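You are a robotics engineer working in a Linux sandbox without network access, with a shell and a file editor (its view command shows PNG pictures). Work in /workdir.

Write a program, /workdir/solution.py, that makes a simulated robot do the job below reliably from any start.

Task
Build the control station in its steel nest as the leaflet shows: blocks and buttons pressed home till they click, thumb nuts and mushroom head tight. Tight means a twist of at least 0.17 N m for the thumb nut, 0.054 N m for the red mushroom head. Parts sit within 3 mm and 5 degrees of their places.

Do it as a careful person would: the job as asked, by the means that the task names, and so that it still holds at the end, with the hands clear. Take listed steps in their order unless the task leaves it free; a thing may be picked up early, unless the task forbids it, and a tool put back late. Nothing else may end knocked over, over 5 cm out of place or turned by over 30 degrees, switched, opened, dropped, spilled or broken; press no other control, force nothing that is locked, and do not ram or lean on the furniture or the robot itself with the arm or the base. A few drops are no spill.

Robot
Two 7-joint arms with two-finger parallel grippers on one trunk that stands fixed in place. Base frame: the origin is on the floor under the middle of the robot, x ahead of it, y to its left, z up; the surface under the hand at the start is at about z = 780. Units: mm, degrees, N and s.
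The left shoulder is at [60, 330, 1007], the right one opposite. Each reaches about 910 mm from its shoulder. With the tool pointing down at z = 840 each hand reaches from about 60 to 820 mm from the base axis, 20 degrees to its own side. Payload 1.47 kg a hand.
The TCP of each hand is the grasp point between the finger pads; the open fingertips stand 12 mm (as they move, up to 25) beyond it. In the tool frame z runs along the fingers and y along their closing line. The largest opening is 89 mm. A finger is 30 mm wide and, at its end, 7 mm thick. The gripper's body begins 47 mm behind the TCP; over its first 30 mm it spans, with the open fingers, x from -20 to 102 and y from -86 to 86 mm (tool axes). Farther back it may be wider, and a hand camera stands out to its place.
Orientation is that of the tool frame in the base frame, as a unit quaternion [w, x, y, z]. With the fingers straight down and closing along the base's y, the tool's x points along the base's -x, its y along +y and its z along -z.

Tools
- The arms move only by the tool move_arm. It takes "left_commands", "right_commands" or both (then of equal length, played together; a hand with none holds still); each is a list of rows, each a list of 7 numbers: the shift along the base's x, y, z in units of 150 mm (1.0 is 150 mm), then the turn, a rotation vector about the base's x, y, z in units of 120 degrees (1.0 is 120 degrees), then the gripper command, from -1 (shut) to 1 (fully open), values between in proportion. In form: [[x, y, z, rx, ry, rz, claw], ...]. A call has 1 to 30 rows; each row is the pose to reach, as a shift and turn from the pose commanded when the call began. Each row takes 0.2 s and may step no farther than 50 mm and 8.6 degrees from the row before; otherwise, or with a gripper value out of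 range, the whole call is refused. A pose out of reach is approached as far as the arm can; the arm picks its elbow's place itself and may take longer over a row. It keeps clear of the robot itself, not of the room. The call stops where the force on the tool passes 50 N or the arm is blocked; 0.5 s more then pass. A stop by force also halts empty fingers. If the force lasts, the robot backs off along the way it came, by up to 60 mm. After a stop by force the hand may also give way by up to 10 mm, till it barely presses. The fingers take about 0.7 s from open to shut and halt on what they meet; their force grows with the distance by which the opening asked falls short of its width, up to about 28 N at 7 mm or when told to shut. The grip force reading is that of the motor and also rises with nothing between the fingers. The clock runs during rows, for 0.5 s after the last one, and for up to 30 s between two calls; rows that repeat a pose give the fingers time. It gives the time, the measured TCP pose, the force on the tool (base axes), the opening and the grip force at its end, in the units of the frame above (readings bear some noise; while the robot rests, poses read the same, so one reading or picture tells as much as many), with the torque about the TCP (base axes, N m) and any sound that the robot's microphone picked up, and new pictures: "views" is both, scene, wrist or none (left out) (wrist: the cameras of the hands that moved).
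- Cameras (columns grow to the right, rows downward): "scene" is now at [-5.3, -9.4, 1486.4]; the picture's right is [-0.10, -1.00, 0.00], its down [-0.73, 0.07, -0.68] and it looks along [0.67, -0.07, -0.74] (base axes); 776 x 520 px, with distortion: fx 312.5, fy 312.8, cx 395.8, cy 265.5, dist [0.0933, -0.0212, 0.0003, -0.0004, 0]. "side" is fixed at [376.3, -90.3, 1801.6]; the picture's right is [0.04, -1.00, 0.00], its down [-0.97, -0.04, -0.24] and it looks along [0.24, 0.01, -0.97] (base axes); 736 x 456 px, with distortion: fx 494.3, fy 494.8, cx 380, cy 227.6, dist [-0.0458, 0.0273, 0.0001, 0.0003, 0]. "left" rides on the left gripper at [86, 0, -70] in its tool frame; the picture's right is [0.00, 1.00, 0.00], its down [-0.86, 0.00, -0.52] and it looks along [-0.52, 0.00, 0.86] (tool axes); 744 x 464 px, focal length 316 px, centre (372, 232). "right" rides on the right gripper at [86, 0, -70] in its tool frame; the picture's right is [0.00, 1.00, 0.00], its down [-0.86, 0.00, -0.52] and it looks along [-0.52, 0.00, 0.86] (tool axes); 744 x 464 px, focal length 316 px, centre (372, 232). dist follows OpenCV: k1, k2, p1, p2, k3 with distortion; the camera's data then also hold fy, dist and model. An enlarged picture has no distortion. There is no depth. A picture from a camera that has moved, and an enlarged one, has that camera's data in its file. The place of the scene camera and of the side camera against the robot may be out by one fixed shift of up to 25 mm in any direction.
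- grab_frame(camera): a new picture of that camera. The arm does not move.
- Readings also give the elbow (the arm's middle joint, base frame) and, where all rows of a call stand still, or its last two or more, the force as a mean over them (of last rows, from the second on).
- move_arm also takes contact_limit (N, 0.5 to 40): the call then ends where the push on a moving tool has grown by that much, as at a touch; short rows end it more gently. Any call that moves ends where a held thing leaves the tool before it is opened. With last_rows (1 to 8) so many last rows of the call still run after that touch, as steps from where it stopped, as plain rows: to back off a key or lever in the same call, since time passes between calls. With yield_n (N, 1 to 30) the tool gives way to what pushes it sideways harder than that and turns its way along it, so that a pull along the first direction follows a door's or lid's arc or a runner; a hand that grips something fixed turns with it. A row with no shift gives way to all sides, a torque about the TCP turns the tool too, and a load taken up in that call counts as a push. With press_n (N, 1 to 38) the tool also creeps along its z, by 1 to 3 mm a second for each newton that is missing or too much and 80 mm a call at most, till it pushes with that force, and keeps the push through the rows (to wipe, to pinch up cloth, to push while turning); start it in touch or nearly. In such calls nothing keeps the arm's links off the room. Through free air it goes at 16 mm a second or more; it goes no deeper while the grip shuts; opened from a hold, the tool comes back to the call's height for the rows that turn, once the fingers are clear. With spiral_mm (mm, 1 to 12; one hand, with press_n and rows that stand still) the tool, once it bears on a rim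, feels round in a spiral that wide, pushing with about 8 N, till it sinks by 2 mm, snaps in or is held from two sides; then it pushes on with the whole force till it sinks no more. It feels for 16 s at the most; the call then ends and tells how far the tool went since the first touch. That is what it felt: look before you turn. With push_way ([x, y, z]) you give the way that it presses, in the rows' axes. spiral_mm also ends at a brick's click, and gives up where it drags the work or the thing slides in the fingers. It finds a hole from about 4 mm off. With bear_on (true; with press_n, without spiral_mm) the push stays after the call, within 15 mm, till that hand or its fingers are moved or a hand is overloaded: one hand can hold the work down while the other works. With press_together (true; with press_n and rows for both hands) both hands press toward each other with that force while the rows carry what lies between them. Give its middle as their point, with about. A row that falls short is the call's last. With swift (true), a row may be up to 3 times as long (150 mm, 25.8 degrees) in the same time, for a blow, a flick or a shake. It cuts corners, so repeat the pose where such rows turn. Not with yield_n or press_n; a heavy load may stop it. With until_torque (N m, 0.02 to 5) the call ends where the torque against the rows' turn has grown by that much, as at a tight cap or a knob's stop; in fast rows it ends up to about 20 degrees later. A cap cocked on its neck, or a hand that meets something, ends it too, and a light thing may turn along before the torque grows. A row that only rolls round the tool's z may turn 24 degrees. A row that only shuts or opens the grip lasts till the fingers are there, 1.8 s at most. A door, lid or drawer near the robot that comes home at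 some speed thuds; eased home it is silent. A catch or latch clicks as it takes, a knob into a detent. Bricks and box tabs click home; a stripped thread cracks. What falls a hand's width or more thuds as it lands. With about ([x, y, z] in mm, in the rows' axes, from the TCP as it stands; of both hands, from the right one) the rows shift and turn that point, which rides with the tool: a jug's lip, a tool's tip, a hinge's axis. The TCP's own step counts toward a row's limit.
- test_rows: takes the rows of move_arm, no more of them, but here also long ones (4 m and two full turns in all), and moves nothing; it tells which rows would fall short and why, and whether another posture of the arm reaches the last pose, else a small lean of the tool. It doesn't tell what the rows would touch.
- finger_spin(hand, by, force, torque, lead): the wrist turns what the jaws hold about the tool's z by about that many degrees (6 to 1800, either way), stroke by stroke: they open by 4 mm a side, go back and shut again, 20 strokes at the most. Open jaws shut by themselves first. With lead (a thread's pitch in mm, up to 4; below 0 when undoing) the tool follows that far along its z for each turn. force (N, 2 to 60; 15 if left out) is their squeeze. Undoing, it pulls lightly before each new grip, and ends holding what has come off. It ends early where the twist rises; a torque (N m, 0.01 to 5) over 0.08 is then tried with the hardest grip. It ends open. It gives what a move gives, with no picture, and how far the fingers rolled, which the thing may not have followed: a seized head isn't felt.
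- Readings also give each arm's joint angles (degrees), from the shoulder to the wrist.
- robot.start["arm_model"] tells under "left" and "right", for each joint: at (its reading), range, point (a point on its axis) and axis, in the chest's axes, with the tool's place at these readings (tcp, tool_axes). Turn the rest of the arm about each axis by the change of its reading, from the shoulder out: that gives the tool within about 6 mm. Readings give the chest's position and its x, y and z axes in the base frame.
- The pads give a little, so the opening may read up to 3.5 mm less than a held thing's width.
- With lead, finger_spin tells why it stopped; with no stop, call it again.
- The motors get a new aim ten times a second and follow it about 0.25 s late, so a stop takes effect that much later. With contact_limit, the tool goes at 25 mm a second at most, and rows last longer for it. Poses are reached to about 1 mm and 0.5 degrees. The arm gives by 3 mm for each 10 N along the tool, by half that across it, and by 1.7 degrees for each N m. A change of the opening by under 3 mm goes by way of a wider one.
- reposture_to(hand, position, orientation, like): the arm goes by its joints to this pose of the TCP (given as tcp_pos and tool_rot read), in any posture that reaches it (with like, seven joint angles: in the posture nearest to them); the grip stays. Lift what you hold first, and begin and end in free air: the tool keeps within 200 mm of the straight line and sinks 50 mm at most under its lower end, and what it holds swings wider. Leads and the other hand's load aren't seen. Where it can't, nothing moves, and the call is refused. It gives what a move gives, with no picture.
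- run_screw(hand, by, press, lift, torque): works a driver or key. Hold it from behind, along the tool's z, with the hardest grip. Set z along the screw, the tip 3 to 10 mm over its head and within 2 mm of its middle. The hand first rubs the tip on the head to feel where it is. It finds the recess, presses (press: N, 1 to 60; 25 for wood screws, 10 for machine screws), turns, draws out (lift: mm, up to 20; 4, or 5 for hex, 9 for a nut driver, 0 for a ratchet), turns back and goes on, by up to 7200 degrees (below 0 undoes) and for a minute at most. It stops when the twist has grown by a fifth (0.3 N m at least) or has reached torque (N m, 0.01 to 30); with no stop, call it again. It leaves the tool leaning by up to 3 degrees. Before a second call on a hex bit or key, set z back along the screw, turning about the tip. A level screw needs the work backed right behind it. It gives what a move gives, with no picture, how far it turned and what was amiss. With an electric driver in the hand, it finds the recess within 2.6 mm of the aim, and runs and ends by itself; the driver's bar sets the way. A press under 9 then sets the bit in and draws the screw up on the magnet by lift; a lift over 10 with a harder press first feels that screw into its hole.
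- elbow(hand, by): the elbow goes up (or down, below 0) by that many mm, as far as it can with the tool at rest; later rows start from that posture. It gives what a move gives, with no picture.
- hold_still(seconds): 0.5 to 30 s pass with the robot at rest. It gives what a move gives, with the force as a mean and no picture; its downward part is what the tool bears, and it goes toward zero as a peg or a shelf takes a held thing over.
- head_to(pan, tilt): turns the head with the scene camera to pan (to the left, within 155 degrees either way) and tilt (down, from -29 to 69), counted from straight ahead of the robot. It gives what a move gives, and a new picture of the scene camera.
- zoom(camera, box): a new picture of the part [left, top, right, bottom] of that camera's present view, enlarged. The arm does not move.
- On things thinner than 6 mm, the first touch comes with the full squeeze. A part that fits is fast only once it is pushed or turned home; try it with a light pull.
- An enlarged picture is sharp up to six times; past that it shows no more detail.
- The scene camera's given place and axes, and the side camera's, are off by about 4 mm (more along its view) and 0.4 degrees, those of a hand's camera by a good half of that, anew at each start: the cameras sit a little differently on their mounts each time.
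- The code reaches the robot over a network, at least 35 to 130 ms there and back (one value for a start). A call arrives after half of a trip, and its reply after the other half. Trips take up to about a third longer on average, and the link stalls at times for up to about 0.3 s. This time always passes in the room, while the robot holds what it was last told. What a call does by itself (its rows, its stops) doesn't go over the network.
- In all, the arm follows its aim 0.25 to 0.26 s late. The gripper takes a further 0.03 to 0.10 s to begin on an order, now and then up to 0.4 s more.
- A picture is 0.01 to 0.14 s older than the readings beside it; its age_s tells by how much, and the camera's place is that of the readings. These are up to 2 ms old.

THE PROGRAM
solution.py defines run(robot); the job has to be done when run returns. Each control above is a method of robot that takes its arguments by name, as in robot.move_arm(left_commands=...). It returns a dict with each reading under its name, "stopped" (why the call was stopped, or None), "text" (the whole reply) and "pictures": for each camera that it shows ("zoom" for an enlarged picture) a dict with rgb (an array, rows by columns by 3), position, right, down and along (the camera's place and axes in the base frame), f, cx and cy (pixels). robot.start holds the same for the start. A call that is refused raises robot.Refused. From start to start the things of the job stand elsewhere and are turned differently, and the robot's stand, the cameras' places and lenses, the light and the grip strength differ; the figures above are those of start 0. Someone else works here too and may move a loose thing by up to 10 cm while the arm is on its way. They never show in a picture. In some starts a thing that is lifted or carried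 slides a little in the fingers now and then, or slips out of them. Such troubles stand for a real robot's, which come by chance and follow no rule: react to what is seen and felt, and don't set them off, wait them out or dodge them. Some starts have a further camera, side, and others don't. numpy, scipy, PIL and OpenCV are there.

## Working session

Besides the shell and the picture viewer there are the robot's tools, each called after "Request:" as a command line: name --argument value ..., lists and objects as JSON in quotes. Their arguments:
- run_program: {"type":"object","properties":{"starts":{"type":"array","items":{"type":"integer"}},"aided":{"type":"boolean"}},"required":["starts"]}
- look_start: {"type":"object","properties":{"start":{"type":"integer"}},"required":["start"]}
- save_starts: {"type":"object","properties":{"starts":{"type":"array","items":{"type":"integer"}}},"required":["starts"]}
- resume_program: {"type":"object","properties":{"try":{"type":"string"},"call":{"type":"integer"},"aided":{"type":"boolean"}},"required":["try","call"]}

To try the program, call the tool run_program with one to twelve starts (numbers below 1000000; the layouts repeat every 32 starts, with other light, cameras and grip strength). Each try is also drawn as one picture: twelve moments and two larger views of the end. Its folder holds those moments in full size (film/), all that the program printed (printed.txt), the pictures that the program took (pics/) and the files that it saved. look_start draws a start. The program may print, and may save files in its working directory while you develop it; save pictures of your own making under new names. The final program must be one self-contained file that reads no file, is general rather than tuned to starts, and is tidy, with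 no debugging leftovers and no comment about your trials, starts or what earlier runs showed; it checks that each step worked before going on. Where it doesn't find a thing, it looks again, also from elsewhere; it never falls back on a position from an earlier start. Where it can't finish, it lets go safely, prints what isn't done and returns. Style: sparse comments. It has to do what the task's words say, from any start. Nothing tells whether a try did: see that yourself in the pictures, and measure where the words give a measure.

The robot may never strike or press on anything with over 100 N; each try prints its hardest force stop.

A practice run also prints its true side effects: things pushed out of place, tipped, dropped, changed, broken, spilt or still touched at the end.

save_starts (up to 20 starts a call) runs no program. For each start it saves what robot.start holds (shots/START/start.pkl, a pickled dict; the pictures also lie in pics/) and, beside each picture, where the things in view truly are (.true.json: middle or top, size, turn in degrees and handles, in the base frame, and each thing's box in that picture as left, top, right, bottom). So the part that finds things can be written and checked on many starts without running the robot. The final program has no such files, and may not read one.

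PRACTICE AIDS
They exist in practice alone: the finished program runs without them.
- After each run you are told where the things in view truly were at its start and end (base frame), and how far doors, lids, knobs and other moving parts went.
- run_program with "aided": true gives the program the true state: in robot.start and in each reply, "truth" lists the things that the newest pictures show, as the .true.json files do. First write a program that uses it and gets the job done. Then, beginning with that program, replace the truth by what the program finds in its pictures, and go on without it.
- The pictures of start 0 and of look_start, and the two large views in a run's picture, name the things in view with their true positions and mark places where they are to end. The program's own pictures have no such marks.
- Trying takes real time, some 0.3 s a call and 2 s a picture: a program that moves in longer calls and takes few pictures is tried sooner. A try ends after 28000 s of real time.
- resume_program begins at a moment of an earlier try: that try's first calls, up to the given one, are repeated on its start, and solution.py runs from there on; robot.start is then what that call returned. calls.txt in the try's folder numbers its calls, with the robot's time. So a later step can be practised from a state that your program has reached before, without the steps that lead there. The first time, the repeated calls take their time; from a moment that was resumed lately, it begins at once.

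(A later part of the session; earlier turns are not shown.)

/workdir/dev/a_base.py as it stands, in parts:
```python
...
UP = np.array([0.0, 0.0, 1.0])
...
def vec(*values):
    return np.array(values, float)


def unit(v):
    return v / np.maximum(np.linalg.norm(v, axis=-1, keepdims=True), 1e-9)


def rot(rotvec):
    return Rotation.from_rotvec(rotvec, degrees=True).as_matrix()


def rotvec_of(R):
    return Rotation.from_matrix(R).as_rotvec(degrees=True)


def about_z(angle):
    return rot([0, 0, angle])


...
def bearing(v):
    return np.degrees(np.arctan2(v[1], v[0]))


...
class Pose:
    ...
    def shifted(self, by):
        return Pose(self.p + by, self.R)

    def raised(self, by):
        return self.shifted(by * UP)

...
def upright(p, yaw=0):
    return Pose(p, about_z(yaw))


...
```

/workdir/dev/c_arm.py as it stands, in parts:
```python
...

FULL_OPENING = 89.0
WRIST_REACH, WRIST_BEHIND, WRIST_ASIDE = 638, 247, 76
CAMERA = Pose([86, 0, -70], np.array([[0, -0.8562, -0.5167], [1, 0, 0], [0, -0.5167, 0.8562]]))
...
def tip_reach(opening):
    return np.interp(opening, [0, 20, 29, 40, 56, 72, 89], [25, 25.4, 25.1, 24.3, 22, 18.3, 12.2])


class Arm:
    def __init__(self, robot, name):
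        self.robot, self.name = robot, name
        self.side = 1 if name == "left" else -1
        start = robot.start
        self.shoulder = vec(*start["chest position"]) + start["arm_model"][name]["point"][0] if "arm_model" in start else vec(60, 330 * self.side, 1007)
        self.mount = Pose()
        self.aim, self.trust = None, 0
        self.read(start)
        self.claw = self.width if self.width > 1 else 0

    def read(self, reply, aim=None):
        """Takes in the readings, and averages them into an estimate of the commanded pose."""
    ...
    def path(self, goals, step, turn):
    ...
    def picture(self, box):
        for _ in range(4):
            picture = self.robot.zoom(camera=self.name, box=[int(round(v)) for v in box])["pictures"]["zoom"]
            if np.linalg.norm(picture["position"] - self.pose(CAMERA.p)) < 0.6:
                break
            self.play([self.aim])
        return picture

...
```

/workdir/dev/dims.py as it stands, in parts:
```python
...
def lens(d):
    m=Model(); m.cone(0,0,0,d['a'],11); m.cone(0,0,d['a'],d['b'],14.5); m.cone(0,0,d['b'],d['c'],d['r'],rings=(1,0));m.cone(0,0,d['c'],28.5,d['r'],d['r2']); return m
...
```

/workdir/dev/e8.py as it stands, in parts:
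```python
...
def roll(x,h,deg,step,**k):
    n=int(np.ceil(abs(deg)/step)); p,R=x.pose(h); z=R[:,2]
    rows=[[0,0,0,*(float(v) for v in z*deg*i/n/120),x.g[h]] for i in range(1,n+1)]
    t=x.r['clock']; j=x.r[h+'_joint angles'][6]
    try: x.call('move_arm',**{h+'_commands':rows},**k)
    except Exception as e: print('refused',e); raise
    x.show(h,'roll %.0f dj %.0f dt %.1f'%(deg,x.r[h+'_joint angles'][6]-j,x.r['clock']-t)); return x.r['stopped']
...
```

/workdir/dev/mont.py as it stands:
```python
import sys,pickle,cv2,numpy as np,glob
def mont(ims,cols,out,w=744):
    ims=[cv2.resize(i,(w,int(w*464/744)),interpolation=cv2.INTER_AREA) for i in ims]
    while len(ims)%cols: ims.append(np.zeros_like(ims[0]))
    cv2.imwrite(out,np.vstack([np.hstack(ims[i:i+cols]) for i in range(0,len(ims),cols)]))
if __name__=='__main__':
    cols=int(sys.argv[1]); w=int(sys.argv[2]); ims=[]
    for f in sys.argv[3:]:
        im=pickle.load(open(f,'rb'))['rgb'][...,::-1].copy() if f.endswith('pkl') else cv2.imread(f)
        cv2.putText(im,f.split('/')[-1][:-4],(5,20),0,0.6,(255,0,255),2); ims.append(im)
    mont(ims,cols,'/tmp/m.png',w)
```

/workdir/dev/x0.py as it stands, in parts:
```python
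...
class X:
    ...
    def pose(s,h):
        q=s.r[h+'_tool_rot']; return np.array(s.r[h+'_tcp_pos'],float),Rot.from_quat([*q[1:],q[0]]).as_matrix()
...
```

View /tmp/m.png

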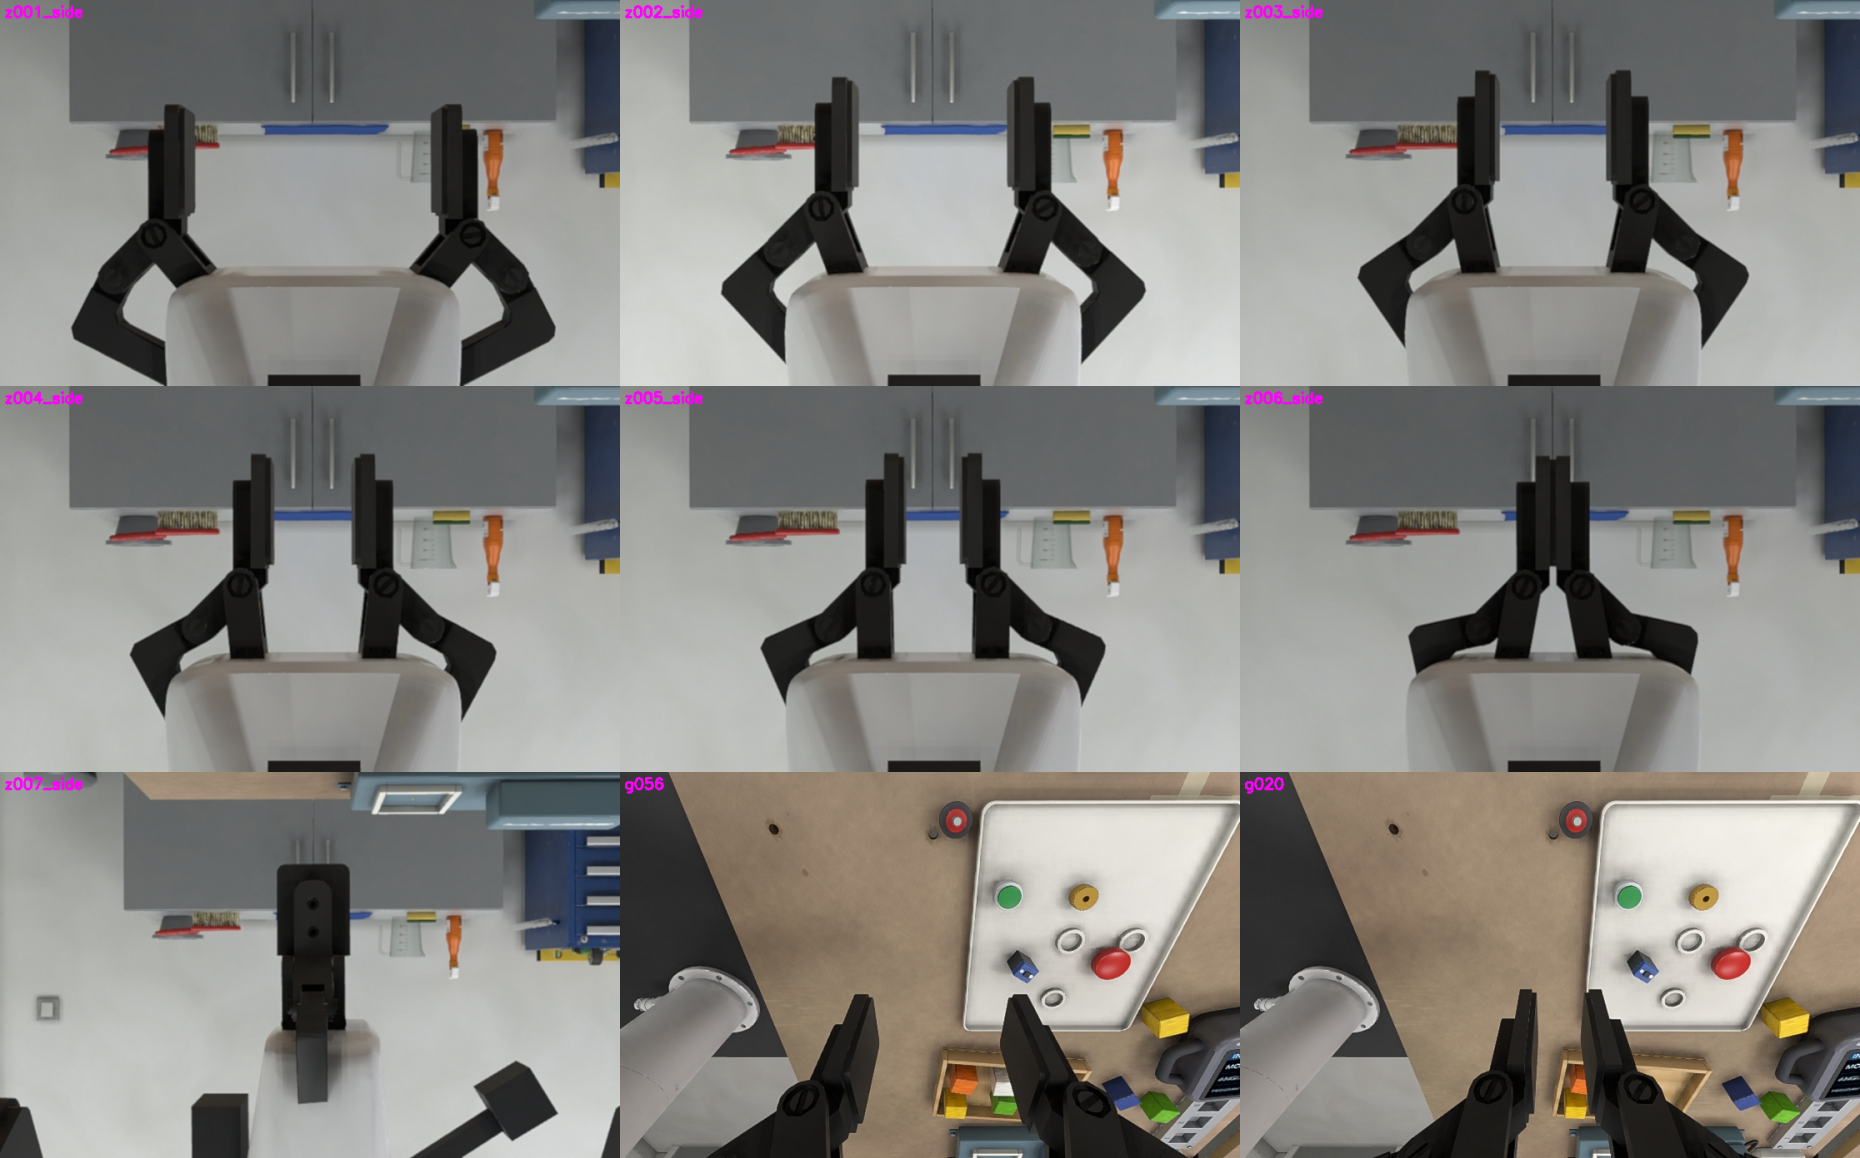

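```bash
cd /workdir; cat > dev/b_shapes.py <<'E'


# ---------------------------------------------------------------- shapes

RED, GREEN, BLUE, YELLOW, BLACK, STEEL, PALE, SLATE, PLAIN = range(9)
LYING = np.array([[0.0, 0, 1], [1, 0, 0], [0, 1, 0]])


def spaced(low, high, step):
    count = max(1, int(round((high - low) / step)))
    return low + (np.arange(count) + 0.5) * (high - low) / count


def rim(radius, step):
    a = spaced(0, 2 * np.pi, min(step / max(radius, 1), 0.5))
    return np.c_[np.cos(a), np.sin(a), 0 * a]


class Shape:
    """A union of convex solids, with sample points along its edges and on its coloured faces."""

    def __init__(self, name, step=2.0, symmetry=1):
        self.name, self.step, self.symmetry = name, step, symmetry
        self.solids, self.cones = [], []
        self.edges, self.skin = np.zeros((0, 6)), np.zeros((0, 7))

    def add_edges(self, points, tangents):
        self.edges = np.r_[self.edges, np.c_[points, np.broadcast_to(tangents, points.shape)]]

    def add_skin(self, points, normals, colour):
        rows = np.c_[points, np.broadcast_to(normals, points.shape), np.full(len(points), colour)]
        self.skin = np.r_[self.skin, rows]

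    def line(self, a, b):
        a, b = vec(*a), vec(*b)
        length = np.linalg.norm(b - a)
        if length > 3:
            self.add_edges(a + np.outer(spaced(1, length - 1, self.step), unit(b - a)), unit(b - a))

    def rectangle(self, xs, ys, z):
        for i in (0, 1):
            self.line((xs[0], ys[i], z), (xs[1], ys[i], z))
            self.line((xs[i], ys[0], z), (xs[i], ys[1], z))

    def circle(self, x, y, z, radius, axes=np.eye(3)):
        out = rim(radius, min(self.step, 3))
        self.add_edges((out * radius + (x, y, z)) @ axes.T, np.cross(UP, out) @ axes.T)

    def slab(self, xs, ys, zs, colour, bevel=0.25, outline=True):
        low, high = np.sort([xs, ys, zs]).T.astype(float)
        self.solids.append(np.c_[np.r_[np.eye(3), -np.eye(3)], np.r_[high, -low]])
        for axis, (side, level) in product(range(3), ((-1, low), (1, high))):
            ticks = [[level[k]] if k == axis else spaced(low[k], high[k], self.step) for k in range(3)]
            self.add_skin(vec(*product(*ticks)), side * np.eye(3)[axis], colour)
        if outline:
            xs, ys, zs = zip(low + bevel, high - bevel)
            for z in zs:
                self.rectangle(xs, ys, z)
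            for x, y in product(xs, ys):
                self.line((x, y, zs[0]), (x, y, zs[1]))

    def cone(self, zs, radii, colour, at=(0, 0), rings=(0, 1), axes=np.eye(3)):
        slope, foot = (radii[0] - radii[-1]) / (zs[1] - zs[0]), vec(*at, zs[0])
        sides = unit(rim(1, np.pi / 12) + slope * UP)
        offsets = sides @ foot + 0.99 * radii[0] / np.hypot(1, slope)
        self.solids.append(np.c_[np.r_[sides, [UP, -UP]] @ axes.T, np.r_[offsets, zs[1], -zs[0]]])
        self.cones.append((foot, zs[1] - zs[0], radii[0], slope, axes))
        for z in spaced(*zs, self.step):
            radius = np.interp(z, zs, (radii[0], radii[-1]))
            out = rim(radius, self.step)
            self.add_skin((out * radius + (*at, z)) @ axes.T, unit(out + slope * UP) @ axes.T, colour)
        for end, radius in ((0, radii[0]), (1, radii[-1])):
            for r in spaced(0, radius, self.step):
                self.add_skin((rim(r, self.step) * r + (*at, zs[end])) @ axes.T, (2 * end - 1) * axes[:, 2], colour)
            if end in rings:
                self.circle(*at, zs[end], radius, axes)

    def paint(self, z, inside, colour):
        x, y, height = self.skin[:, :3].T
        self.skin[(abs(height - z) < 0.3) & inside(x, y), 6] = colour

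    def spot(self, x0, y0, z, radius, colour=PLAIN):
        self.paint(z, lambda x, y: np.hypot(x - x0, y - y0) < radius, colour)
        self.circle(x0, y0, z, radius)

    def label(self, xs, ys, z, colour):
        self.paint(z, lambda x, y: (xs[0] < x) & (x < xs[1]) & (ys[0] < y) & (y < ys[1]), colour)
        self.rectangle(xs, ys, z)

    def finish(self, key, sides=()):
        """Key is the colour that sets it off; sides are the other ways it can come to rest."""
        self.key = key
        self.skin = self.skin[~self.hides(self.skin[:, :3] + 0.6 * self.skin[:, 3:6], None)]
        self.cloud = np.r_[self.skin[:, :3], self.edges[:, :3]]
        self.low, self.high = self.cloud.min(0), self.cloud.max(0)
        self.middle, self.radius = (self.low + self.high) / 2, np.linalg.norm(self.high - self.low) / 2
        self.corners = vec(*product(*zip(self.low, self.high)))
        self.rests = [np.eye(3)] + [rot(side) for side in sides]
        return self

    def hides(self, points, eye):
        """Which points are hidden from the eye by the solids, or with no eye, lie inside them."""
        hidden = np.zeros(len(points), bool)
        rays = None if eye is None else unit(eye - points)
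        for planes in self.solids:
            room = planes[:, 3] - 0.45 - points @ planes[:, :3].T
            if eye is None:
                hidden |= (room > 0).all(1)
                continue
            rate = rays @ planes[:, :3].T + 1e-9
            leave = np.where(rate > 0, room / rate, 1e9).min(1)
            hidden |= leave > np.where(rate < 0, room / rate, 0).max(1).clip(0)
        return hidden

    def outline(self, eye):
        """The edge samples together with the contours of the cones as seen from the eye."""
        found = [self.edges]
        for foot, height, radius, slope, axes in self.cones:
            e = eye @ axes - foot
            cosine = (radius - slope * e[2]) / max(np.hypot(e[0], e[1]), 1e-6)
            for side in (-1, 1) if abs(cosine) < 1 else ():
                out = about_z(bearing(e) + side * np.degrees(np.arccos(cosine)))[:, 0]
                along = UP - slope * out
                points = foot + radius * out + np.outer(spaced(0, height, self.step), along)
                found.append(np.c_[points @ axes.T, np.tile(axes @ unit(along), (len(points), 1))])
        return np.hsplit(np.vstack(found), 2)


PLACES = {GREEN: -42, BLUE: 0, RED: 42}
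BLOCK_LENGTHS = {GREEN: 27, BLUE: 22, RED: 32}
STUDS = (-80, 80)
ON_SIDE, OTHER_SIDE, ON_END, OTHER_END, ON_HEAD = (90, 0, 0), (-90, 0, 0), (0, 90, 0), (0, -90, 0), (180, 0, 0)


def nest_shape():
    s = Shape("nest", 4)
    s.slab((-115, 115), (-50, 50), (0, 10), STEEL, outline=False)
    for side in (-1, 1):
        s.slab((-115, 115), (31 * side, 50 * side), (10, 18), STEEL, outline=False)
        s.slab((98 * side, 115 * side), (-31, 31), (10, 18), STEEL, outline=False)
    s.rectangle((-114.8, 114.8), (-49.8, 49.8), 17.8)
    s.rectangle((-115, 115), (-50, 50), 0.3)
    s.paint(18, lambda x, y: (abs(x) < 50) & (y < -33), PLAIN)
    s.label((55, 105), (-46, -34), 18, RED)
    s.label((-105, -55), (-46, -34), 18, GREEN)
    return s.finish(STEEL)


def tray_shape(name, colour, holders=()):
    s = Shape(name, 5, symmetry=1 if holders else 2)
    s.slab((-137, 137), (-114, 114), (0, 4), colour, outline=False)
    for side in (-1, 1):
        s.slab((-140, 140), (114 * side, 117.5 * side), (0, 14), colour, outline=False)
        s.slab((136.5 * side, 140 * side), (-114, 114), (0, 14), colour, outline=False)
        s.line((-125, 117 * side, 13.5), (125, 117 * side, 13.5))
        s.line((139.5 * side, -102, 13.5), (139.5 * side, 102, 13.5))
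    for at in holders:
        for radius in (11.5, 15):
            s.circle(*at, 10, radius)
    return s.finish(colour)


def box_shape():
    s = Shape("box", 3)
    s.slab((-95, 95), (-28, 28), (0, 4), PALE, outline=False)
    for side in (-1, 1):
        s.slab((-95, 95), (25 * side, 28 * side), (4, 30), PALE, outline=False)
        s.slab((92 * side, 95 * side), (-7.5, 7.5), (4, 13), PALE, outline=False)
        for y, z in ((27.8, 29.8), (25.1, 29.9), (27.8, 0.3)):
            s.line((-92, y * side, z), (92, y * side, z))
        for half in (-1, 1):
            s.slab((92 * side, 95 * side), (7.5 * half, 25 * half), (4, 30), PALE, outline=False)
            for x, z in ((94.8, 29.8), (92.1, 29.9), (94.8, 0.3)):
                s.line((x * side, 10 * half, z), (x * side, 25 * half, z))
        s.cone((4, 29.5), (5.4,), PALE, at=(80 * side, 0), rings=(1,))
        s.cone((29.5, 64), (3,), PLAIN, at=(80 * side, 0), rings=())
        s.cone((64, 66), (3, 2), PLAIN, at=(80 * side, 0), rings=(1,))
    for colour, x in PLACES.items():
        half = BLOCK_LENGTHS[colour] / 2
        for side in (-1, 1):
            s.slab((x + 10.5 * side, x + 13.4 * side), (-half - 3.4, half + 3.4), (4, 11), colour, outline=False)
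            s.slab((x - 10.5, x + 10.5), ((half + 0.5) * side, (half + 3.4) * side), (4, 11), colour, outline=False)
        s.rectangle((x - 13.4, x + 13.4), (-half - 3.4, half + 3.4), 11)
    return s.finish(PALE, (ON_SIDE, OTHER_SIDE))


def cover_shape():
    s = Shape("cover", 3)
    s.slab((-95, 95), (-28, 28), (0, 22), YELLOW, bevel=0.4)
    s.skin[s.skin[:, 1] < -27.9, 6] = PLAIN
    for colour, x in PLACES.items():
        s.spot(x, 0, 22, 18.3, colour)
        s.spot(x, 0, 22, 12)
    for x in STUDS:
        s.spot(x, 0, 22, 3.25)
    return s.finish(YELLOW, (ON_SIDE, OTHER_SIDE))


def block_shape(name, colour):
    s, half = Shape(name, symmetry=2), BLOCK_LENGTHS[colour] / 2
    s.slab((-10, 10), (-half, half), (0, 23.5), BLACK)
    s.slab((-10, 10), (-half, half), (23.5, 32), colour)
    s.slab((-3.4, 3.4), (-3.4, 3.4), (32, 35), BLACK)
    for side in (-1, 1):
        s.cone((32, 33), (2.2,), PLAIN, at=(0, side * (half - 4.3)), rings=(1,))
    return s.finish(colour, (ON_SIDE, ON_END, ON_HEAD))


def gland_shape():
    s = Shape("gland")
    s.slab((-16, -13.2), (-10, 10), (0, 20), BLACK)
    s.slab((-13.2, -9.15), (-7, 7), (3, 17), BLACK)
    s.slab((-9.15, 6.3), (-10, 10), (0, 20), BLACK)
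    s.cone((6.3, 11.8), (8.5,), STEEL, at=(0, 10), rings=(), axes=LYING)
    s.cone((11.8, 16), (8.5, 6.1), STEEL, at=(0, 10), rings=(1,), axes=LYING)
    return s.finish(BLACK, (ON_END, OTHER_END))


def nut_shape():
    s = Shape("thumb nut", symmetry=0)
    s.cone((0, 4), (7,), YELLOW, rings=(0,))
    s.cone((4, 16), (12.2,), YELLOW)
    s.spot(0, 0, 16, 3.3)
    return s.finish(YELLOW, (ON_SIDE, ON_HEAD))


def button_shape(name, key, *tiers):
    s = Shape(name, symmetry=0)
    s.cone((0, 10), (11,), BLACK, rings=(0,))
    for zs, radii, colour, rings in tiers:
        s.cone(zs, radii, colour, rings=rings)
    return s.finish(key, (ON_SIDE, ON_HEAD))


def mushroom_shape():
    s = Shape("mushroom head", symmetry=0)
    s.cone((0, 6), (9,), RED, rings=(0,))
    s.cone((6, 18), (20,), RED)
    s.cone((18, 22), (19, 6), RED, rings=())
    return s.finish(RED, (ON_SIDE, ON_HEAD))


def finger_shape(opening):
    s, half, tip = Shape("fingers"), opening / 2, tip_reach(opening)
    for side in (-1, 1):
        s.slab((-15, 15), (half * side, (half + 7) * side), (tip - 38, tip), BLACK, outline=False)
        s.slab((-8, 8), ((half + 7) * side, (half + 13) * side), (tip - 45, tip - 8), BLACK, outline=False)
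        s.slab((-14, 14), (half * side, (half + 20) * side), (tip - 70, tip - 38), BLACK, outline=False)
    return s


NEST, BOX, COVER = nest_shape(), box_shape(), cover_shape()
GLAND, NUT, MUSHROOM = gland_shape(), nut_shape(), mushroom_shape()
TRAYS = [tray_shape("housing tray", SLATE), tray_shape("button tray", PALE, ((0, 0), (0, 60), (80, 0)))]
BLOCKS = {GREEN: block_shape("green contact block", GREEN),
          BLUE: block_shape("blue lamp block", BLUE),
          RED: block_shape("red contact block", RED)}
BUTTONS = {GREEN: button_shape("run button", GREEN, ((10, 21), (14.5,), PALE, (0, 1)),
                               ((21, 25.7), (11.7,), GREEN, (0, 1))),
           BLUE: button_shape("pilot lens", BLUE, ((10, 19.5), (14.5,), BLACK, (0,)),
                              ((19.5, 23.7), (13.4,), BLUE, (0,)), ((23.7, 28.5), (13.4, 9), BLUE, (0,))),
           RED: button_shape("stop actuator", BLACK, ((10, 22), (14.5,), BLACK, (0, 1)),
                             ((22, 26), (9,), RED, (0, 1)), ((26, 37), (4,), PLAIN, (0,)),
                             ((37, 38), (4, 3), PLAIN, (1,)))}
E
cat > dev/c_vision.py <<'E'


# ---------------------------------------------------------------- vision

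BENCH_COLOUR = vec(0.62, 0.53, 0.43)


def ramp(value, low, high):
    return np.clip((value - low) / (high - low), 0, 1)


def likeness(rgb, colour):
    """How well white-balanced pixels suit a colour, from 0 to 1."""
    r, g, b = np.moveaxis(rgb, -1, 0)
    top = rgb.max(-1)
    scale = top + 0.04
    if colour == RED:
        return ramp((r - np.maximum(g, b)) / scale, 0.24, 0.38)
    if colour == GREEN:
        return ramp((g - np.maximum(r, b)) / scale, 0.07, 0.18)
    if colour == BLUE:
        return ramp((b - np.maximum(r, g)) / scale, 0.2, 0.32)
    if colour == YELLOW:
        return ramp((np.minimum(r, g) - b) / scale + 0.2 * ramp(top, 0.75, 1), 0.22, 0.34)
    if colour == SLATE:
        return ramp((b - r) / scale, 0.15, 0.28)
    grey = ramp((top - rgb.min(-1)) / (top + 0.15), 0.24, 0.14)
    if colour == BLACK:
        return grey * ramp(top, 0.55, 0.36)
    if colour == STEEL:
        return grey * ramp(top, 0.72, 0.55)
    return grey * ramp(top, 0.2, 0.4)


class Thing:
    def __init__(self, shape, pose, score=0.0):
        self.shape, self.pose, self.score = shape, pose, score

    @property
    def middle(self):
        return self.pose(self.shape.middle)

    @property
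    def cloud(self):
        return self.pose(self.shape.cloud)

    def hides(self, points, eye):
        inverse = self.pose.inverse()
        return self.shape.hides(inverse(points), inverse(eye))

    def covers(self, points, margin=0):
        """Which points lie over or under it."""
        hull = cv2.convexHull(self.cloud[:, :2].astype(np.float32), clockwise=False)[:, 0]
        side = unit(np.roll(hull, -1, axis=0) - hull)
        inward = np.c_[-side[:, 1], side[:, 0]]
        return (np.asarray(points)[..., :2] @ inward.T - (hull * inward).sum(1)).min(-1) > -margin


class Lens:
    """What has been learnt of a hand camera: its error on the mount and its colour balance."""

    def __init__(self):
        self.mount, self.gain = Pose(), np.ones(3)


class View:
    def __init__(self, picture, lens, opening):
        axes = Rotation.from_matrix(np.c_[picture["right"], picture["down"], picture["along"]])
        self.given = Pose(picture["position"], axes.as_matrix())
        self.tool = self.given @ CAMERA.inverse()
        self.lens, self.fingers = lens, Thing(finger_shape(opening), self.tool)
        self.rgb, self.focal = picture["rgb"], picture["f"]
        self.centre = vec(picture["cx"], picture["cy"]) - 0.5
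        self.size = vec(*self.rgb.shape[1::-1])
        self.smooth = cv2.GaussianBlur(np.sqrt(self.rgb.astype(np.float32) / 255), (0, 0), 1)

    @property
    def camera(self):
        return self.given @ self.lens.mount

    @property
    def matrix(self):
        return np.array([[self.focal, 0, self.centre[0]], [0, self.focal, self.centre[1]], [0, 0, 1]])

    def project(self, points):
        local = self.camera.inverse()(points)
        return self.centre + self.focal * local[..., :2] / np.maximum(local[..., 2:], 1)

    def rays(self, pixels):
        return np.c_[(pixels - self.centre) / self.focal, np.ones(len(pixels))] @ self.camera.R.T

    def frames(self, points):
        pixels = self.project(points)
        return ((pixels > 2) & (pixels < self.size - 3)).all(-1)

    def sample(self, pixels):
        pixels = pixels.astype(np.float32)
        return cv2.remap(self.smooth, pixels[..., 0], pixels[..., 1], cv2.INTER_LINEAR,
                         borderMode=cv2.BORDER_REPLICATE)

    def colours(self, points):
        return self.sample(self.project(points)) ** 2 * self.lens.gain.astype(np.float32)

    def sees(self, points, others):
        seen, eye = self.frames(points), self.camera.p
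        for other in (self.fingers, *others):
            seen[seen] = ~other.hides(points[seen], eye)
        return seen

    def outline(self, thing, others):
        """The thing's visible edge samples, and the share that they are of those facing the camera."""
        eye = thing.pose.inverse()(self.camera.p)
        points, tangents = thing.shape.outline(eye)
        facing = ~thing.shape.hides(points, eye)
        seen = self.sees(thing.pose(points[facing]), others)
        return points[facing][seen], tangents[facing][seen], seen.mean() if len(seen) else 0

    def match(self, points, tangents, reach):
        """For each edge sample the nearest strong edge: its plane through the camera, and its strength."""
        pixels = self.project(points)
        along = unit(self.project(points + 0.5 * tangents) - pixels)
        across = np.c_[-along[:, 1], along[:, 0]]
        scale = np.maximum(reach * self.focal / np.linalg.norm(points - self.camera.p, axis=1), 1.5)[:, None]
        span = int(np.clip(scale.max(), 3, 40)) + 2
        steps = np.arange(-span, span + 1)
        line = pixels[:, None] + steps[:, None] * across[:, None]
        profile = sum(self.sample(line + shift * along[:, None]) for shift in (-2, 0, 2)) / 3
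        slope = np.linalg.norm(profile[:, 2:] - profile[:, :-2], axis=2)
        before, here, after = slope[:, :-2], slope[:, 1:-1], slope[:, 2:]
        offset = steps[2:-2] + 0.5 * (before - after) / np.minimum(before - 2 * here + after, -1e-6)
        peak = (here >= after) & (here > before) & (abs(offset) < scale)
        merit = peak * np.minimum(here, 0.12) * np.exp(-2 * (steps[2:-2] / scale) ** 2)
        best = np.arange(len(points)), merit.argmax(1)
        found = pixels + (offset[best] * peak[best])[:, None] * across
        planes = unit(np.cross(self.rays(found), self.rays(found + along)))
        return planes, peak[best] * ramp(here[best], 0.012, 0.07)

    def noise(self, point):
        return np.hypot(0.2, 0.5 * np.linalg.norm(point - self.camera.p) / self.focal)

    def judge(self, thing, others):
        """How much of the thing is in view, and how well its edges and colours agree with the picture."""
        points, tangents, share = self.outline(thing, others)
        skin = thing.shape.skin[thing.shape.skin[:, 6] != PLAIN]
        skin = skin[::1 + len(skin) // 1200]
        eye = thing.pose.inverse()(self.camera.p)
        skin = skin[(unit(eye - skin[:, :3]) * skin[:, 3:6]).sum(1) > 0.3]
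        skin = skin[self.sees(thing.pose(skin[:, :3]), [thing, *others])]
        if len(points) < 10 or len(skin) < 10:
            return 0, 0
        points, tolerance = thing.pose(points), 2 * self.noise(thing.middle)
        planes, strength = self.match(points, tangents @ thing.pose.R.T, 2 * tolerance)
        miss = ((points - self.camera.p) * planes).sum(1)
        edges = np.mean(strength * np.exp(-0.5 * (miss / tolerance) ** 2))
        rgb = self.colours(thing.pose(skin[:, :3])[None])[0]
        colours, counts = np.unique(skin[:, 6], return_counts=True)
        suits = [likeness(rgb[skin[:, 6] == colour], colour).mean() + 0.02 for colour in colours]
        return share, edges * np.exp(np.average(np.log(suits), weights=np.sqrt(counts)))


def judge(thing, views, others=()):
    shares, scores = vec(*[view.judge(thing, others) for view in views], (0, 0)).T
    if shares.max() < 0.2:
        return 0.0
    weights = shares ** 2 * (scores + 0.1)
    return float(weights @ scores / weights.sum())


def nudged(pose, by, pivot):
    turn = rot(by[3:])
    return Pose(pivot + by[:3] + turn @ (pose.p - pivot), turn @ pose.R)


def edge_equations(view, pose, outline, reach, pivot):
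    """Weighted linear equations for the shift and turn that bring the outline onto the picture's edges."""
    points = pose(outline[0])
    planes, strength = view.match(points, outline[1] @ pose.R.T, reach)
    slopes = np.c_[planes, np.radians(np.cross(points - pivot, planes))]
    return slopes, ((view.camera.p - points) * planes).sum(1), strength / (3 * view.noise(pivot)) ** 2


def solve(slopes, misses, weights, prior, drift, reach):
    step = np.zeros(len(prior))
    for width in (reach / 2, reach / 3, reach / 4):
        weighted = slopes.T * weights / (1 + ((misses - slopes @ step) / width) ** 2)
        step = np.linalg.solve(weighted @ slopes + prior, weighted @ misses - prior @ drift)
    return step


def fit(thing, views, spread, others=(), reaches=(4, 2.5, 1.5, 1), axes=np.eye(3)):
    """Refines a pose on the edges; spread is how far it may be off, in mm and degrees, along the axes."""
    frame = np.kron(np.eye(2), axes)
    prior, drift = frame @ np.diag(vec(*spread) ** -2) @ frame.T, np.zeros(6)
    thing = Thing(thing.shape, thing.pose)
    for reach in reaches:
        outlines = [(view, view.outline(thing, others)) for view in views]
        rows = [edge_equations(view, thing.pose, outline, reach, thing.middle)
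                for view, outline in outlines if len(outline[0]) > 5]
        if rows:
            step = solve(*map(np.concatenate, zip(*rows)), prior, drift, reach)
            thing.pose, drift = nudged(thing.pose, step, thing.middle), drift + step
    thing.score = judge(thing, views, others)
    return thing


class Overhead:
    """The pictures laid over each other on level planes, where shapes can be matched from above."""

    CELL = 2.0

    def __init__(self, views, low, high):
        self.views, self.low, self.cache, self.planes = views, vec(*low), {}, {}
        self.grid = np.stack(np.meshgrid(*map(np.arange, low, high, [self.CELL] * 2), indexing="ij"), -1)

    def layer(self, colour, z):
        if z not in self.planes:
            points = np.dstack([self.grid, np.full(self.grid.shape[:2], z)])
            frames = [(view, view.frames(points)) for view in self.views]
            self.planes[z] = [(seen, view.colours(points)[seen].astype(np.float16)) for view, seen in frames]
        if (colour, z) not in self.cache:
            total, count = np.zeros((2, *self.grid.shape[:2]), np.float32)
            for seen, rgb in self.planes[z]:
                total[seen] += likeness(rgb.astype(np.float32), colour)
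                count += seen
            self.cache[colour, z] = total / np.maximum(count, 1)
        return self.cache[colour, z]

    @staticmethod
    def stencil(shape, rest):
        """Weighted samples of the top faces, and of the surroundings that lack the key colour."""
        points, colours = rest(shape.skin[:, :3]), shape.skin[:, 6]
        top = (shape.skin[:, 3:6] @ rest.R[2] > 0.5) & (colours != PLAIN)
        top[top] = ~Thing(shape, rest).hides(points[top], 2000 * UP)
        rows, kinds = [], np.unique(colours[top])
        for colour in kinds:
            own = points[top & (colours == colour)]
            own = own[np.random.default_rng(0).permutation(len(own))[:60 // len(kinds)]]
            rows += [(*point, colour, 1 / len(kinds) / len(own)) for point in own]
        for out in rim(1, 0.4):
            touch = points[np.argmax(points @ unit(out + 1e-3 * UP))]
            rows.append((*(touch + 5 * out), shape.key, -0.6 / 16))
        return vec(*rows)

    def proposals(self, shape, turned, floor, count, taken):
        rest = Pose((0, 0, 0), turned).shifted(-turned @ shape.middle)
        rest = rest.raised(floor - rest(shape.cloud)[:, 2].min())
        stencil, level = self.stencil(shape, rest), np.array_equal(turned, np.eye(3))
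        period = 360 if not level else 360 / shape.symmetry if shape.symmetry else 1
        yaws = np.arange(0, period, np.clip(400 / shape.radius, 4, 15))
        pad, size = int(shape.radius / self.CELL) + 5, self.grid.shape[:2]
        keys = [(int(colour), 6 * round(z / 6)) for z, colour in stencil[:, 2:4]]
        layers = {key: np.pad(self.layer(*key), pad) for key in set(keys)}
        best, best_yaw = np.zeros((2, *size), np.float32)
        for yaw in yaws:
            cells = np.round(stencil[:, :3] @ about_z(yaw).T / self.CELL).astype(int) + pad
            total = sum(np.float32(weight) * layers[key][i:i + size[0], j:j + size[1]]
                        for (i, j, _), key, weight in zip(cells, keys, stencil[:, 4]))
            best_yaw[total > best] = yaw
            best = np.maximum(best, total)
        peaks = np.argwhere((best == ndimage.maximum_filter(best, 9)) & (best > 0.15))
        peaks = peaks[np.argsort(-best[tuple(peaks.T)])]
        for other in taken:
            peaks = peaks[~other.covers(self.grid[tuple(peaks.T)])]
        return [(best[i, j], upright((*self.grid[i, j], 0), best_yaw[i, j]) @ rest) for i, j in peaks[:count]]
E
python3 - <<'E'
import re
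s=open('/workdir/dev/c_arm.py').read()
i=s.index('FULL_OPENING'); j=s.index('class Arm')
head=s[i:j]
open('/workdir/dev/a_base.py','a').write('\n\n'+head.rstrip()+'\n')
open('/workdir/dev/old_arm.py','w').write(s)
E
rm dev/c_arm.py
cat > dev/lib.py <<'E'
import pickle,glob,sys,time
for _f in sorted(glob.glob('/workdir/dev/[a-g]_*.py')): exec(compile(open(_f).read(),_f,'exec'))
np.set_printoptions(suppress=True,linewidth=200,precision=2)
from mont import mont
NAMES={'steel nest':NEST,'station box':BOX,'station cover':COVER,'cable gland':GLAND,'thumb nut':NUT,'red mushroom head':MUSHROOM,'green contact block':BLOCKS[GREEN],'blue lamp block':BLOCKS[BLUE],'red contact block':BLOCKS[RED],'green run button':BUTTONS[GREEN],'blue pilot lens':BUTTONS[BLUE],'stop actuator':BUTTONS[RED],'housing tray':TRAYS[0],'button tray':TRAYS[1]}
def true_things(T):
    return [Thing(NAMES[t['name']],upright([*t['centre'][:2],t['foot_top_z'][0]],t['yaw'])) for t in T if t['name'] in NAMES]
def load(f):
    log,T=pickle.load(open(f,'rb')); L={h:Lens() for h in('left','right')}; V=[]
    for p in log:
        v=View(p,L[p['hand']],p['w']); v.tag=p['tag']; v.hand=p['hand']; v.w=p['w']; V.append(v)
    return V,true_things(T),L
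LOGS=sorted(glob.glob('/workdir/runs/01[01]*/log.pkl'))
def draw(v,things,k=1,img=None,others=(),col=(255,0,255)):
    img=cv2.resize(v.rgb[...,::-1],None,fx=k,fy=k,interpolation=cv2.INTER_CUBIC) if img is None else img
    for t in things:
        P=v.outline(t,[o for o in others if o is not t])[0]
        for u in v.project(t.pose(P)): cv2.circle(img,tuple(((u+.5)*k*16-8).astype(int)),18,col,-1,cv2.LINE_AA,4)
    return img
E
cat > /tmp/t1.py <<'E'
import sys; sys.path.insert(0,'/workdir/dev'); import time; t=time.time()
from lib import *
print(time.time()-t)
V,T,L=load(LOGS[0])
mont([draw(V[i],T,2) for i in(2,4,20,22)],2,'/tmp/m.png',960)
E
python3 /tmp/t1.py
```

```text
1.258692741394043
```

View /tmp/m.png

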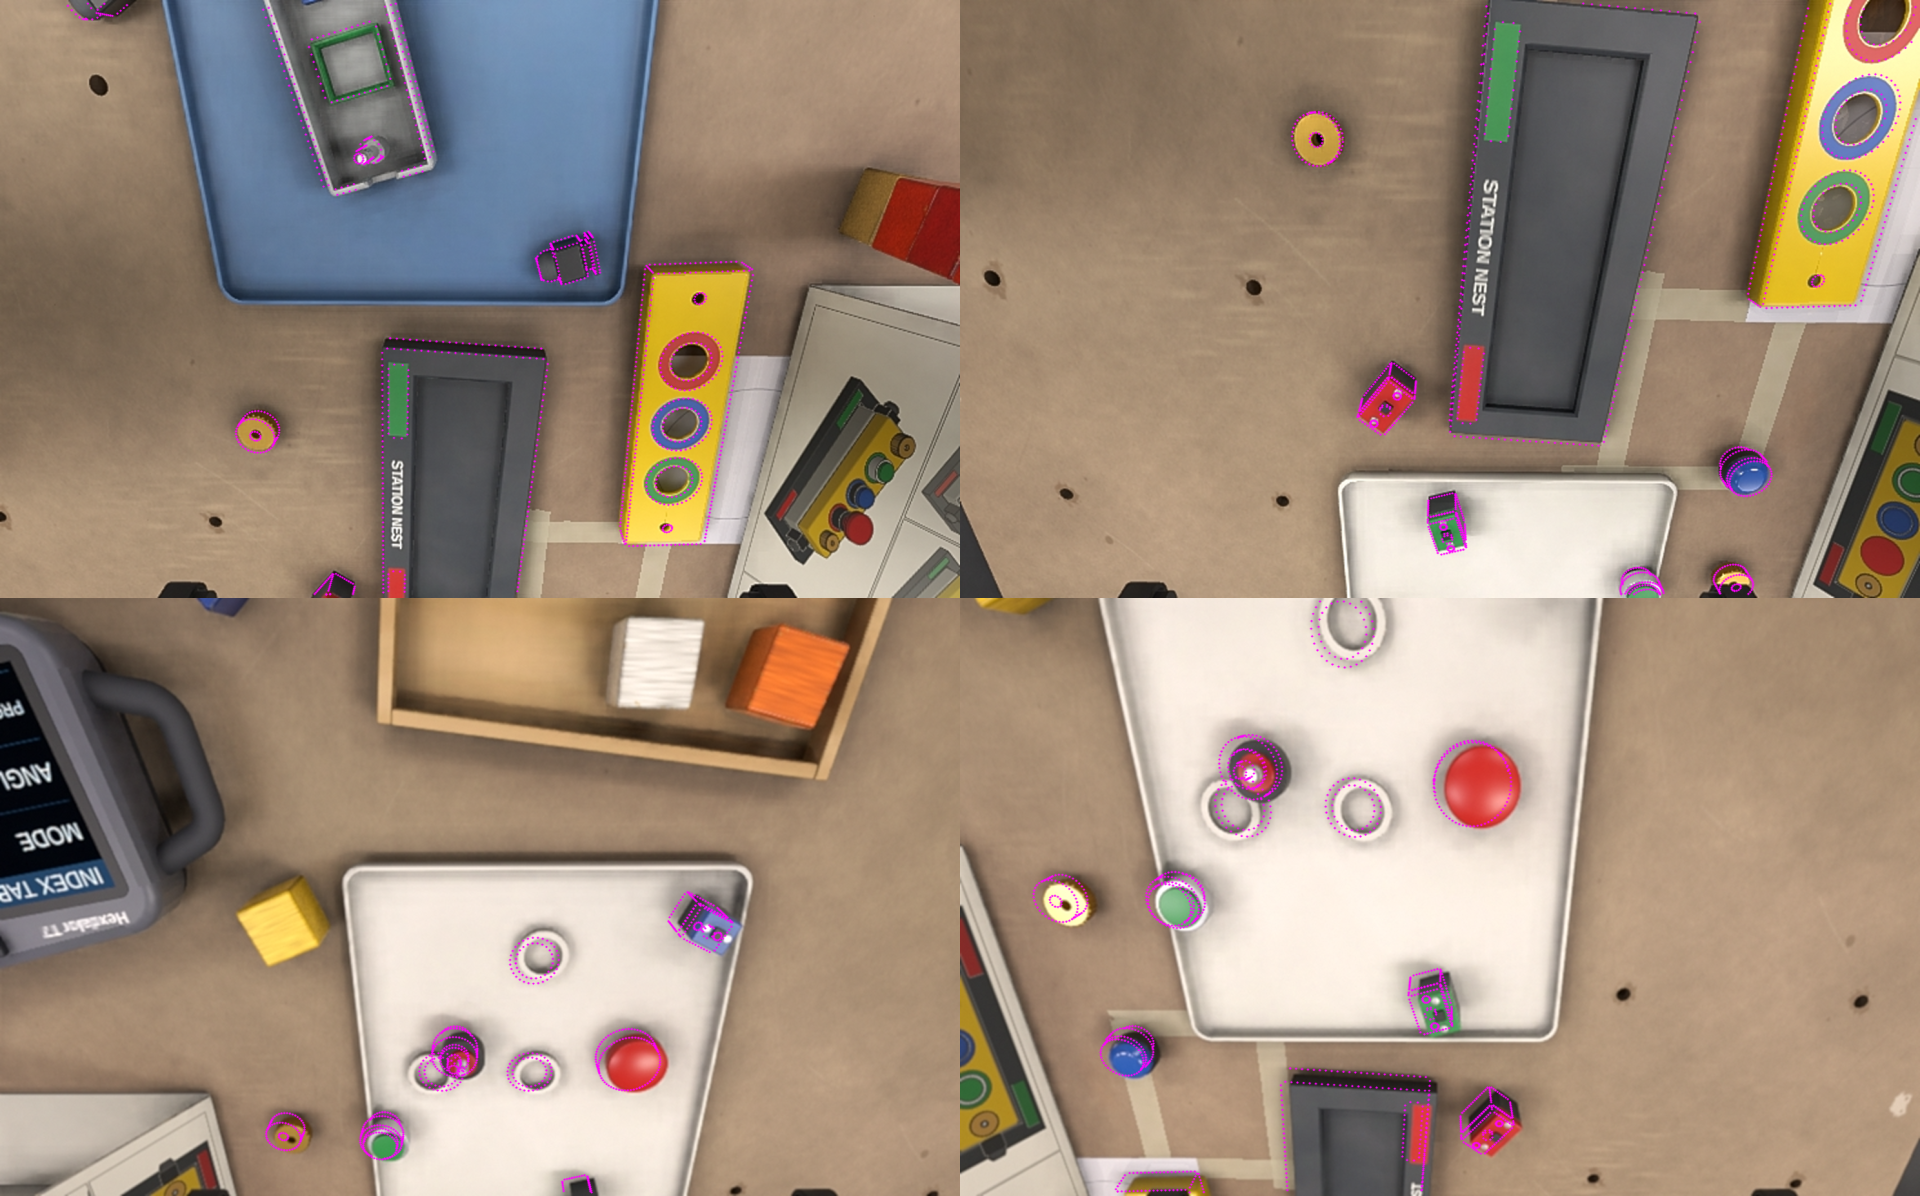

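```bash
cd /workdir; cat >> dev/c_vision.py <<'E'


def calibrate(lens, views, things, spread, reaches, close_up=None):
    """Fits the camera's place on its mount together with the poses of things seen from many sides."""
    things = [Thing(thing.shape, thing.pose) for thing in things]
    prior = np.diag(np.r_[[3] * 3, [0.6] * 3, np.tile(spread, len(things))] ** -2.0)
    drift = np.r_[lens.mount.p, rotvec_of(lens.mount.R), np.zeros(6 * len(things))]
    sights = [(view, thing, 6 * i) for view in views for i, thing in enumerate(things, 1)
              if view.frames(thing.pose(thing.shape.corners)).any()]
    sights += [(close_up, close_up.fingers, None)] if close_up else []
    for reach in reaches:
        rows = []
        for view, thing, column in sights:
            outline, camera = view.outline(thing, [other for other in things if other is not thing]), view.camera
            if len(outline[0]) > 5:
                slopes, misses, weights = edge_equations(view, thing.pose, outline, reach, thing.middle)
                turns = slopes[:, 3:] + np.radians(np.cross(thing.middle - camera.p, slopes[:, :3]))
                wide = np.zeros((len(slopes), len(prior)))
                wide[:, :6] = -np.c_[slopes[:, :3] @ camera.R, turns @ camera.R]
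                if column:
                    wide[:, column:column + 6] = slopes
                rows.append((wide, misses, weights))
        step = solve(*map(np.concatenate, zip(*rows)), prior, drift, reach)
        lens.mount, drift = lens.mount @ Pose(step[:3], rot(step[3:6])), drift + step
        for thing, by in zip(things, step[6:].reshape(-1, 6)):
            thing.pose = nudged(thing.pose, by, thing.middle)
    return things
E
python3 - <<'E'
s=open('/workdir/dev/b_shapes.py').read()
s=s.replace("117 * side, 13.5), (125, 117 * side, 13.5","117.2 * side, 13.7), (125, 117.2 * side, 13.7").replace("(139.5 * side, -102, 13.5), (139.5 * side, 102, 13.5)","(139.7 * side, -102, 13.7), (139.7 * side, 102, 13.7)")
open('/workdir/dev/b_shapes.py','w').write(s)
E
cat > /tmp/t2.py <<'E'
import sys; sys.path.insert(0,'/workdir/dev')
from lib import *
M={}
for f in LOGS:
    V,T,L=load(f); T=[t for t in T if t.shape not in TRAYS]
    for h in L:
        t0=time.time()
        vs=[v for v in V if v.hand==h and v.tag!='finger']
        tt=[t for t in T if sum(v.frames(t.middle) for v in vs)>=2]
        out=calibrate(L[h],vs,tt,(3,3,.05,.1,.1,2),(8,6,4,3,2,1.5))
        d=np.array([o.pose.p-t.pose.p for o,t in zip(out,tt)])
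        print(f[-20:],h,L[h].mount.p,rotvec_of(L[h].mount.R),'shift',d.mean(0),d.std(0),len(tt),round(time.time()-t0,1))
        M[f,h]=L[h].mount.p,L[h].mount.R
pickle.dump(M,open('/workdir/dev/mounts.pkl','wb'))
E
python3 /tmp/t2.py
```

```text
s/010_start3/log.pkl left [ 0.18  1.31 -3.83] [-0.03  0.01 -0.17] shift [ 0.12 -0.15 -0.  ] [0.29 0.4  0.01] 11 6.6
s/010_start3/log.pkl right [-5.18  0.07  0.78] [ 0.13 -0.04  0.19] shift [-0.06  1.28  0.  ] [0.32 0.09 0.  ] 8 2.6
s/011_start0/log.pkl left [-1.7  -2.36 -1.57] [ 0.13 -0.45 -0.15] shift [ 0.47 -0.64  0.  ] [0.35 0.62 0.01] 6 4.5
s/011_start0/log.pkl right [-2.07  0.38  4.06] [-0.04 -0.03  0.04] shift [ 1.42 -0.38  0.  ] [0.27 0.25 0.01] 11 5.1
s/011_start1/log.pkl left [0.95 1.65 2.29] [-0.24  0.03 -0.29] shift [ 0.28 -0.27  0.  ] [0.48 0.34 0.02] 8 5.3
s/011_start1/log.pkl right [ 0.61 -1.86  1.45] [ 0.19  0.14 -0.11] shift [0.21 1.02 0.  ] [0.37 0.55 0.01] 10 4.2
/011_start11/log.pkl left [-0.64  0.04  0.19] [-0.2  -0.11  0.07] shift [ 0.17 -1.06 -0.  ] [0.52 0.38 0.02] 11 8.5
/011_start11/log.pkl right [-1.82 -1.29  3.47] [-0.05 -0.1   0.14] shift [-0.84 -1.31  0.  ] [0.4  0.42 0.  ] 8 2.4
/011_start14/log.pkl left [-2.27 -0.05 -3.2 ] [ 0.04 -0.09  0.14] shift [ 0.42 -0.53 -0.  ] [0.27 0.33 0.01] 10 7.6
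/011_start14/log.pkl right [ 0.09 -0.9   4.78] [-0.07  0.1   0.32] shift [ 1.75 -0.67  0.  ] [0.28 0.23 0.01] 6 2.0
s/011_start5/log.pkl left [ 0.92  1.08 -4.1 ] [ 0.03 -0.05  0.09] shift [ 0.89 -0.4  -0.  ] [0.5  0.53 0.02] 8 5.8
s/011_start5/log.pkl right [ 0.17  1.02 -0.07] [-0.04 -0.07  0.09] shift [ 1.9  -0.59  0.  ] [0.45 0.19 0.02] 10 4.5
s/011_start8/log.pkl left [ 1.72 -1.05 -4.96] [ 0.06  0.13 -0.19] shift [ 0.83 -0.41 -0.  ] [0.58 0.67 0.01] 13 8.2
s/011_start8/log.pkl right [0.15 1.05 0.31] [ 0.14 -0.12 -0.27] shift [-0.37 -1.   -0.  ] [0.2  0.35 0.  ] 8 2.7
```

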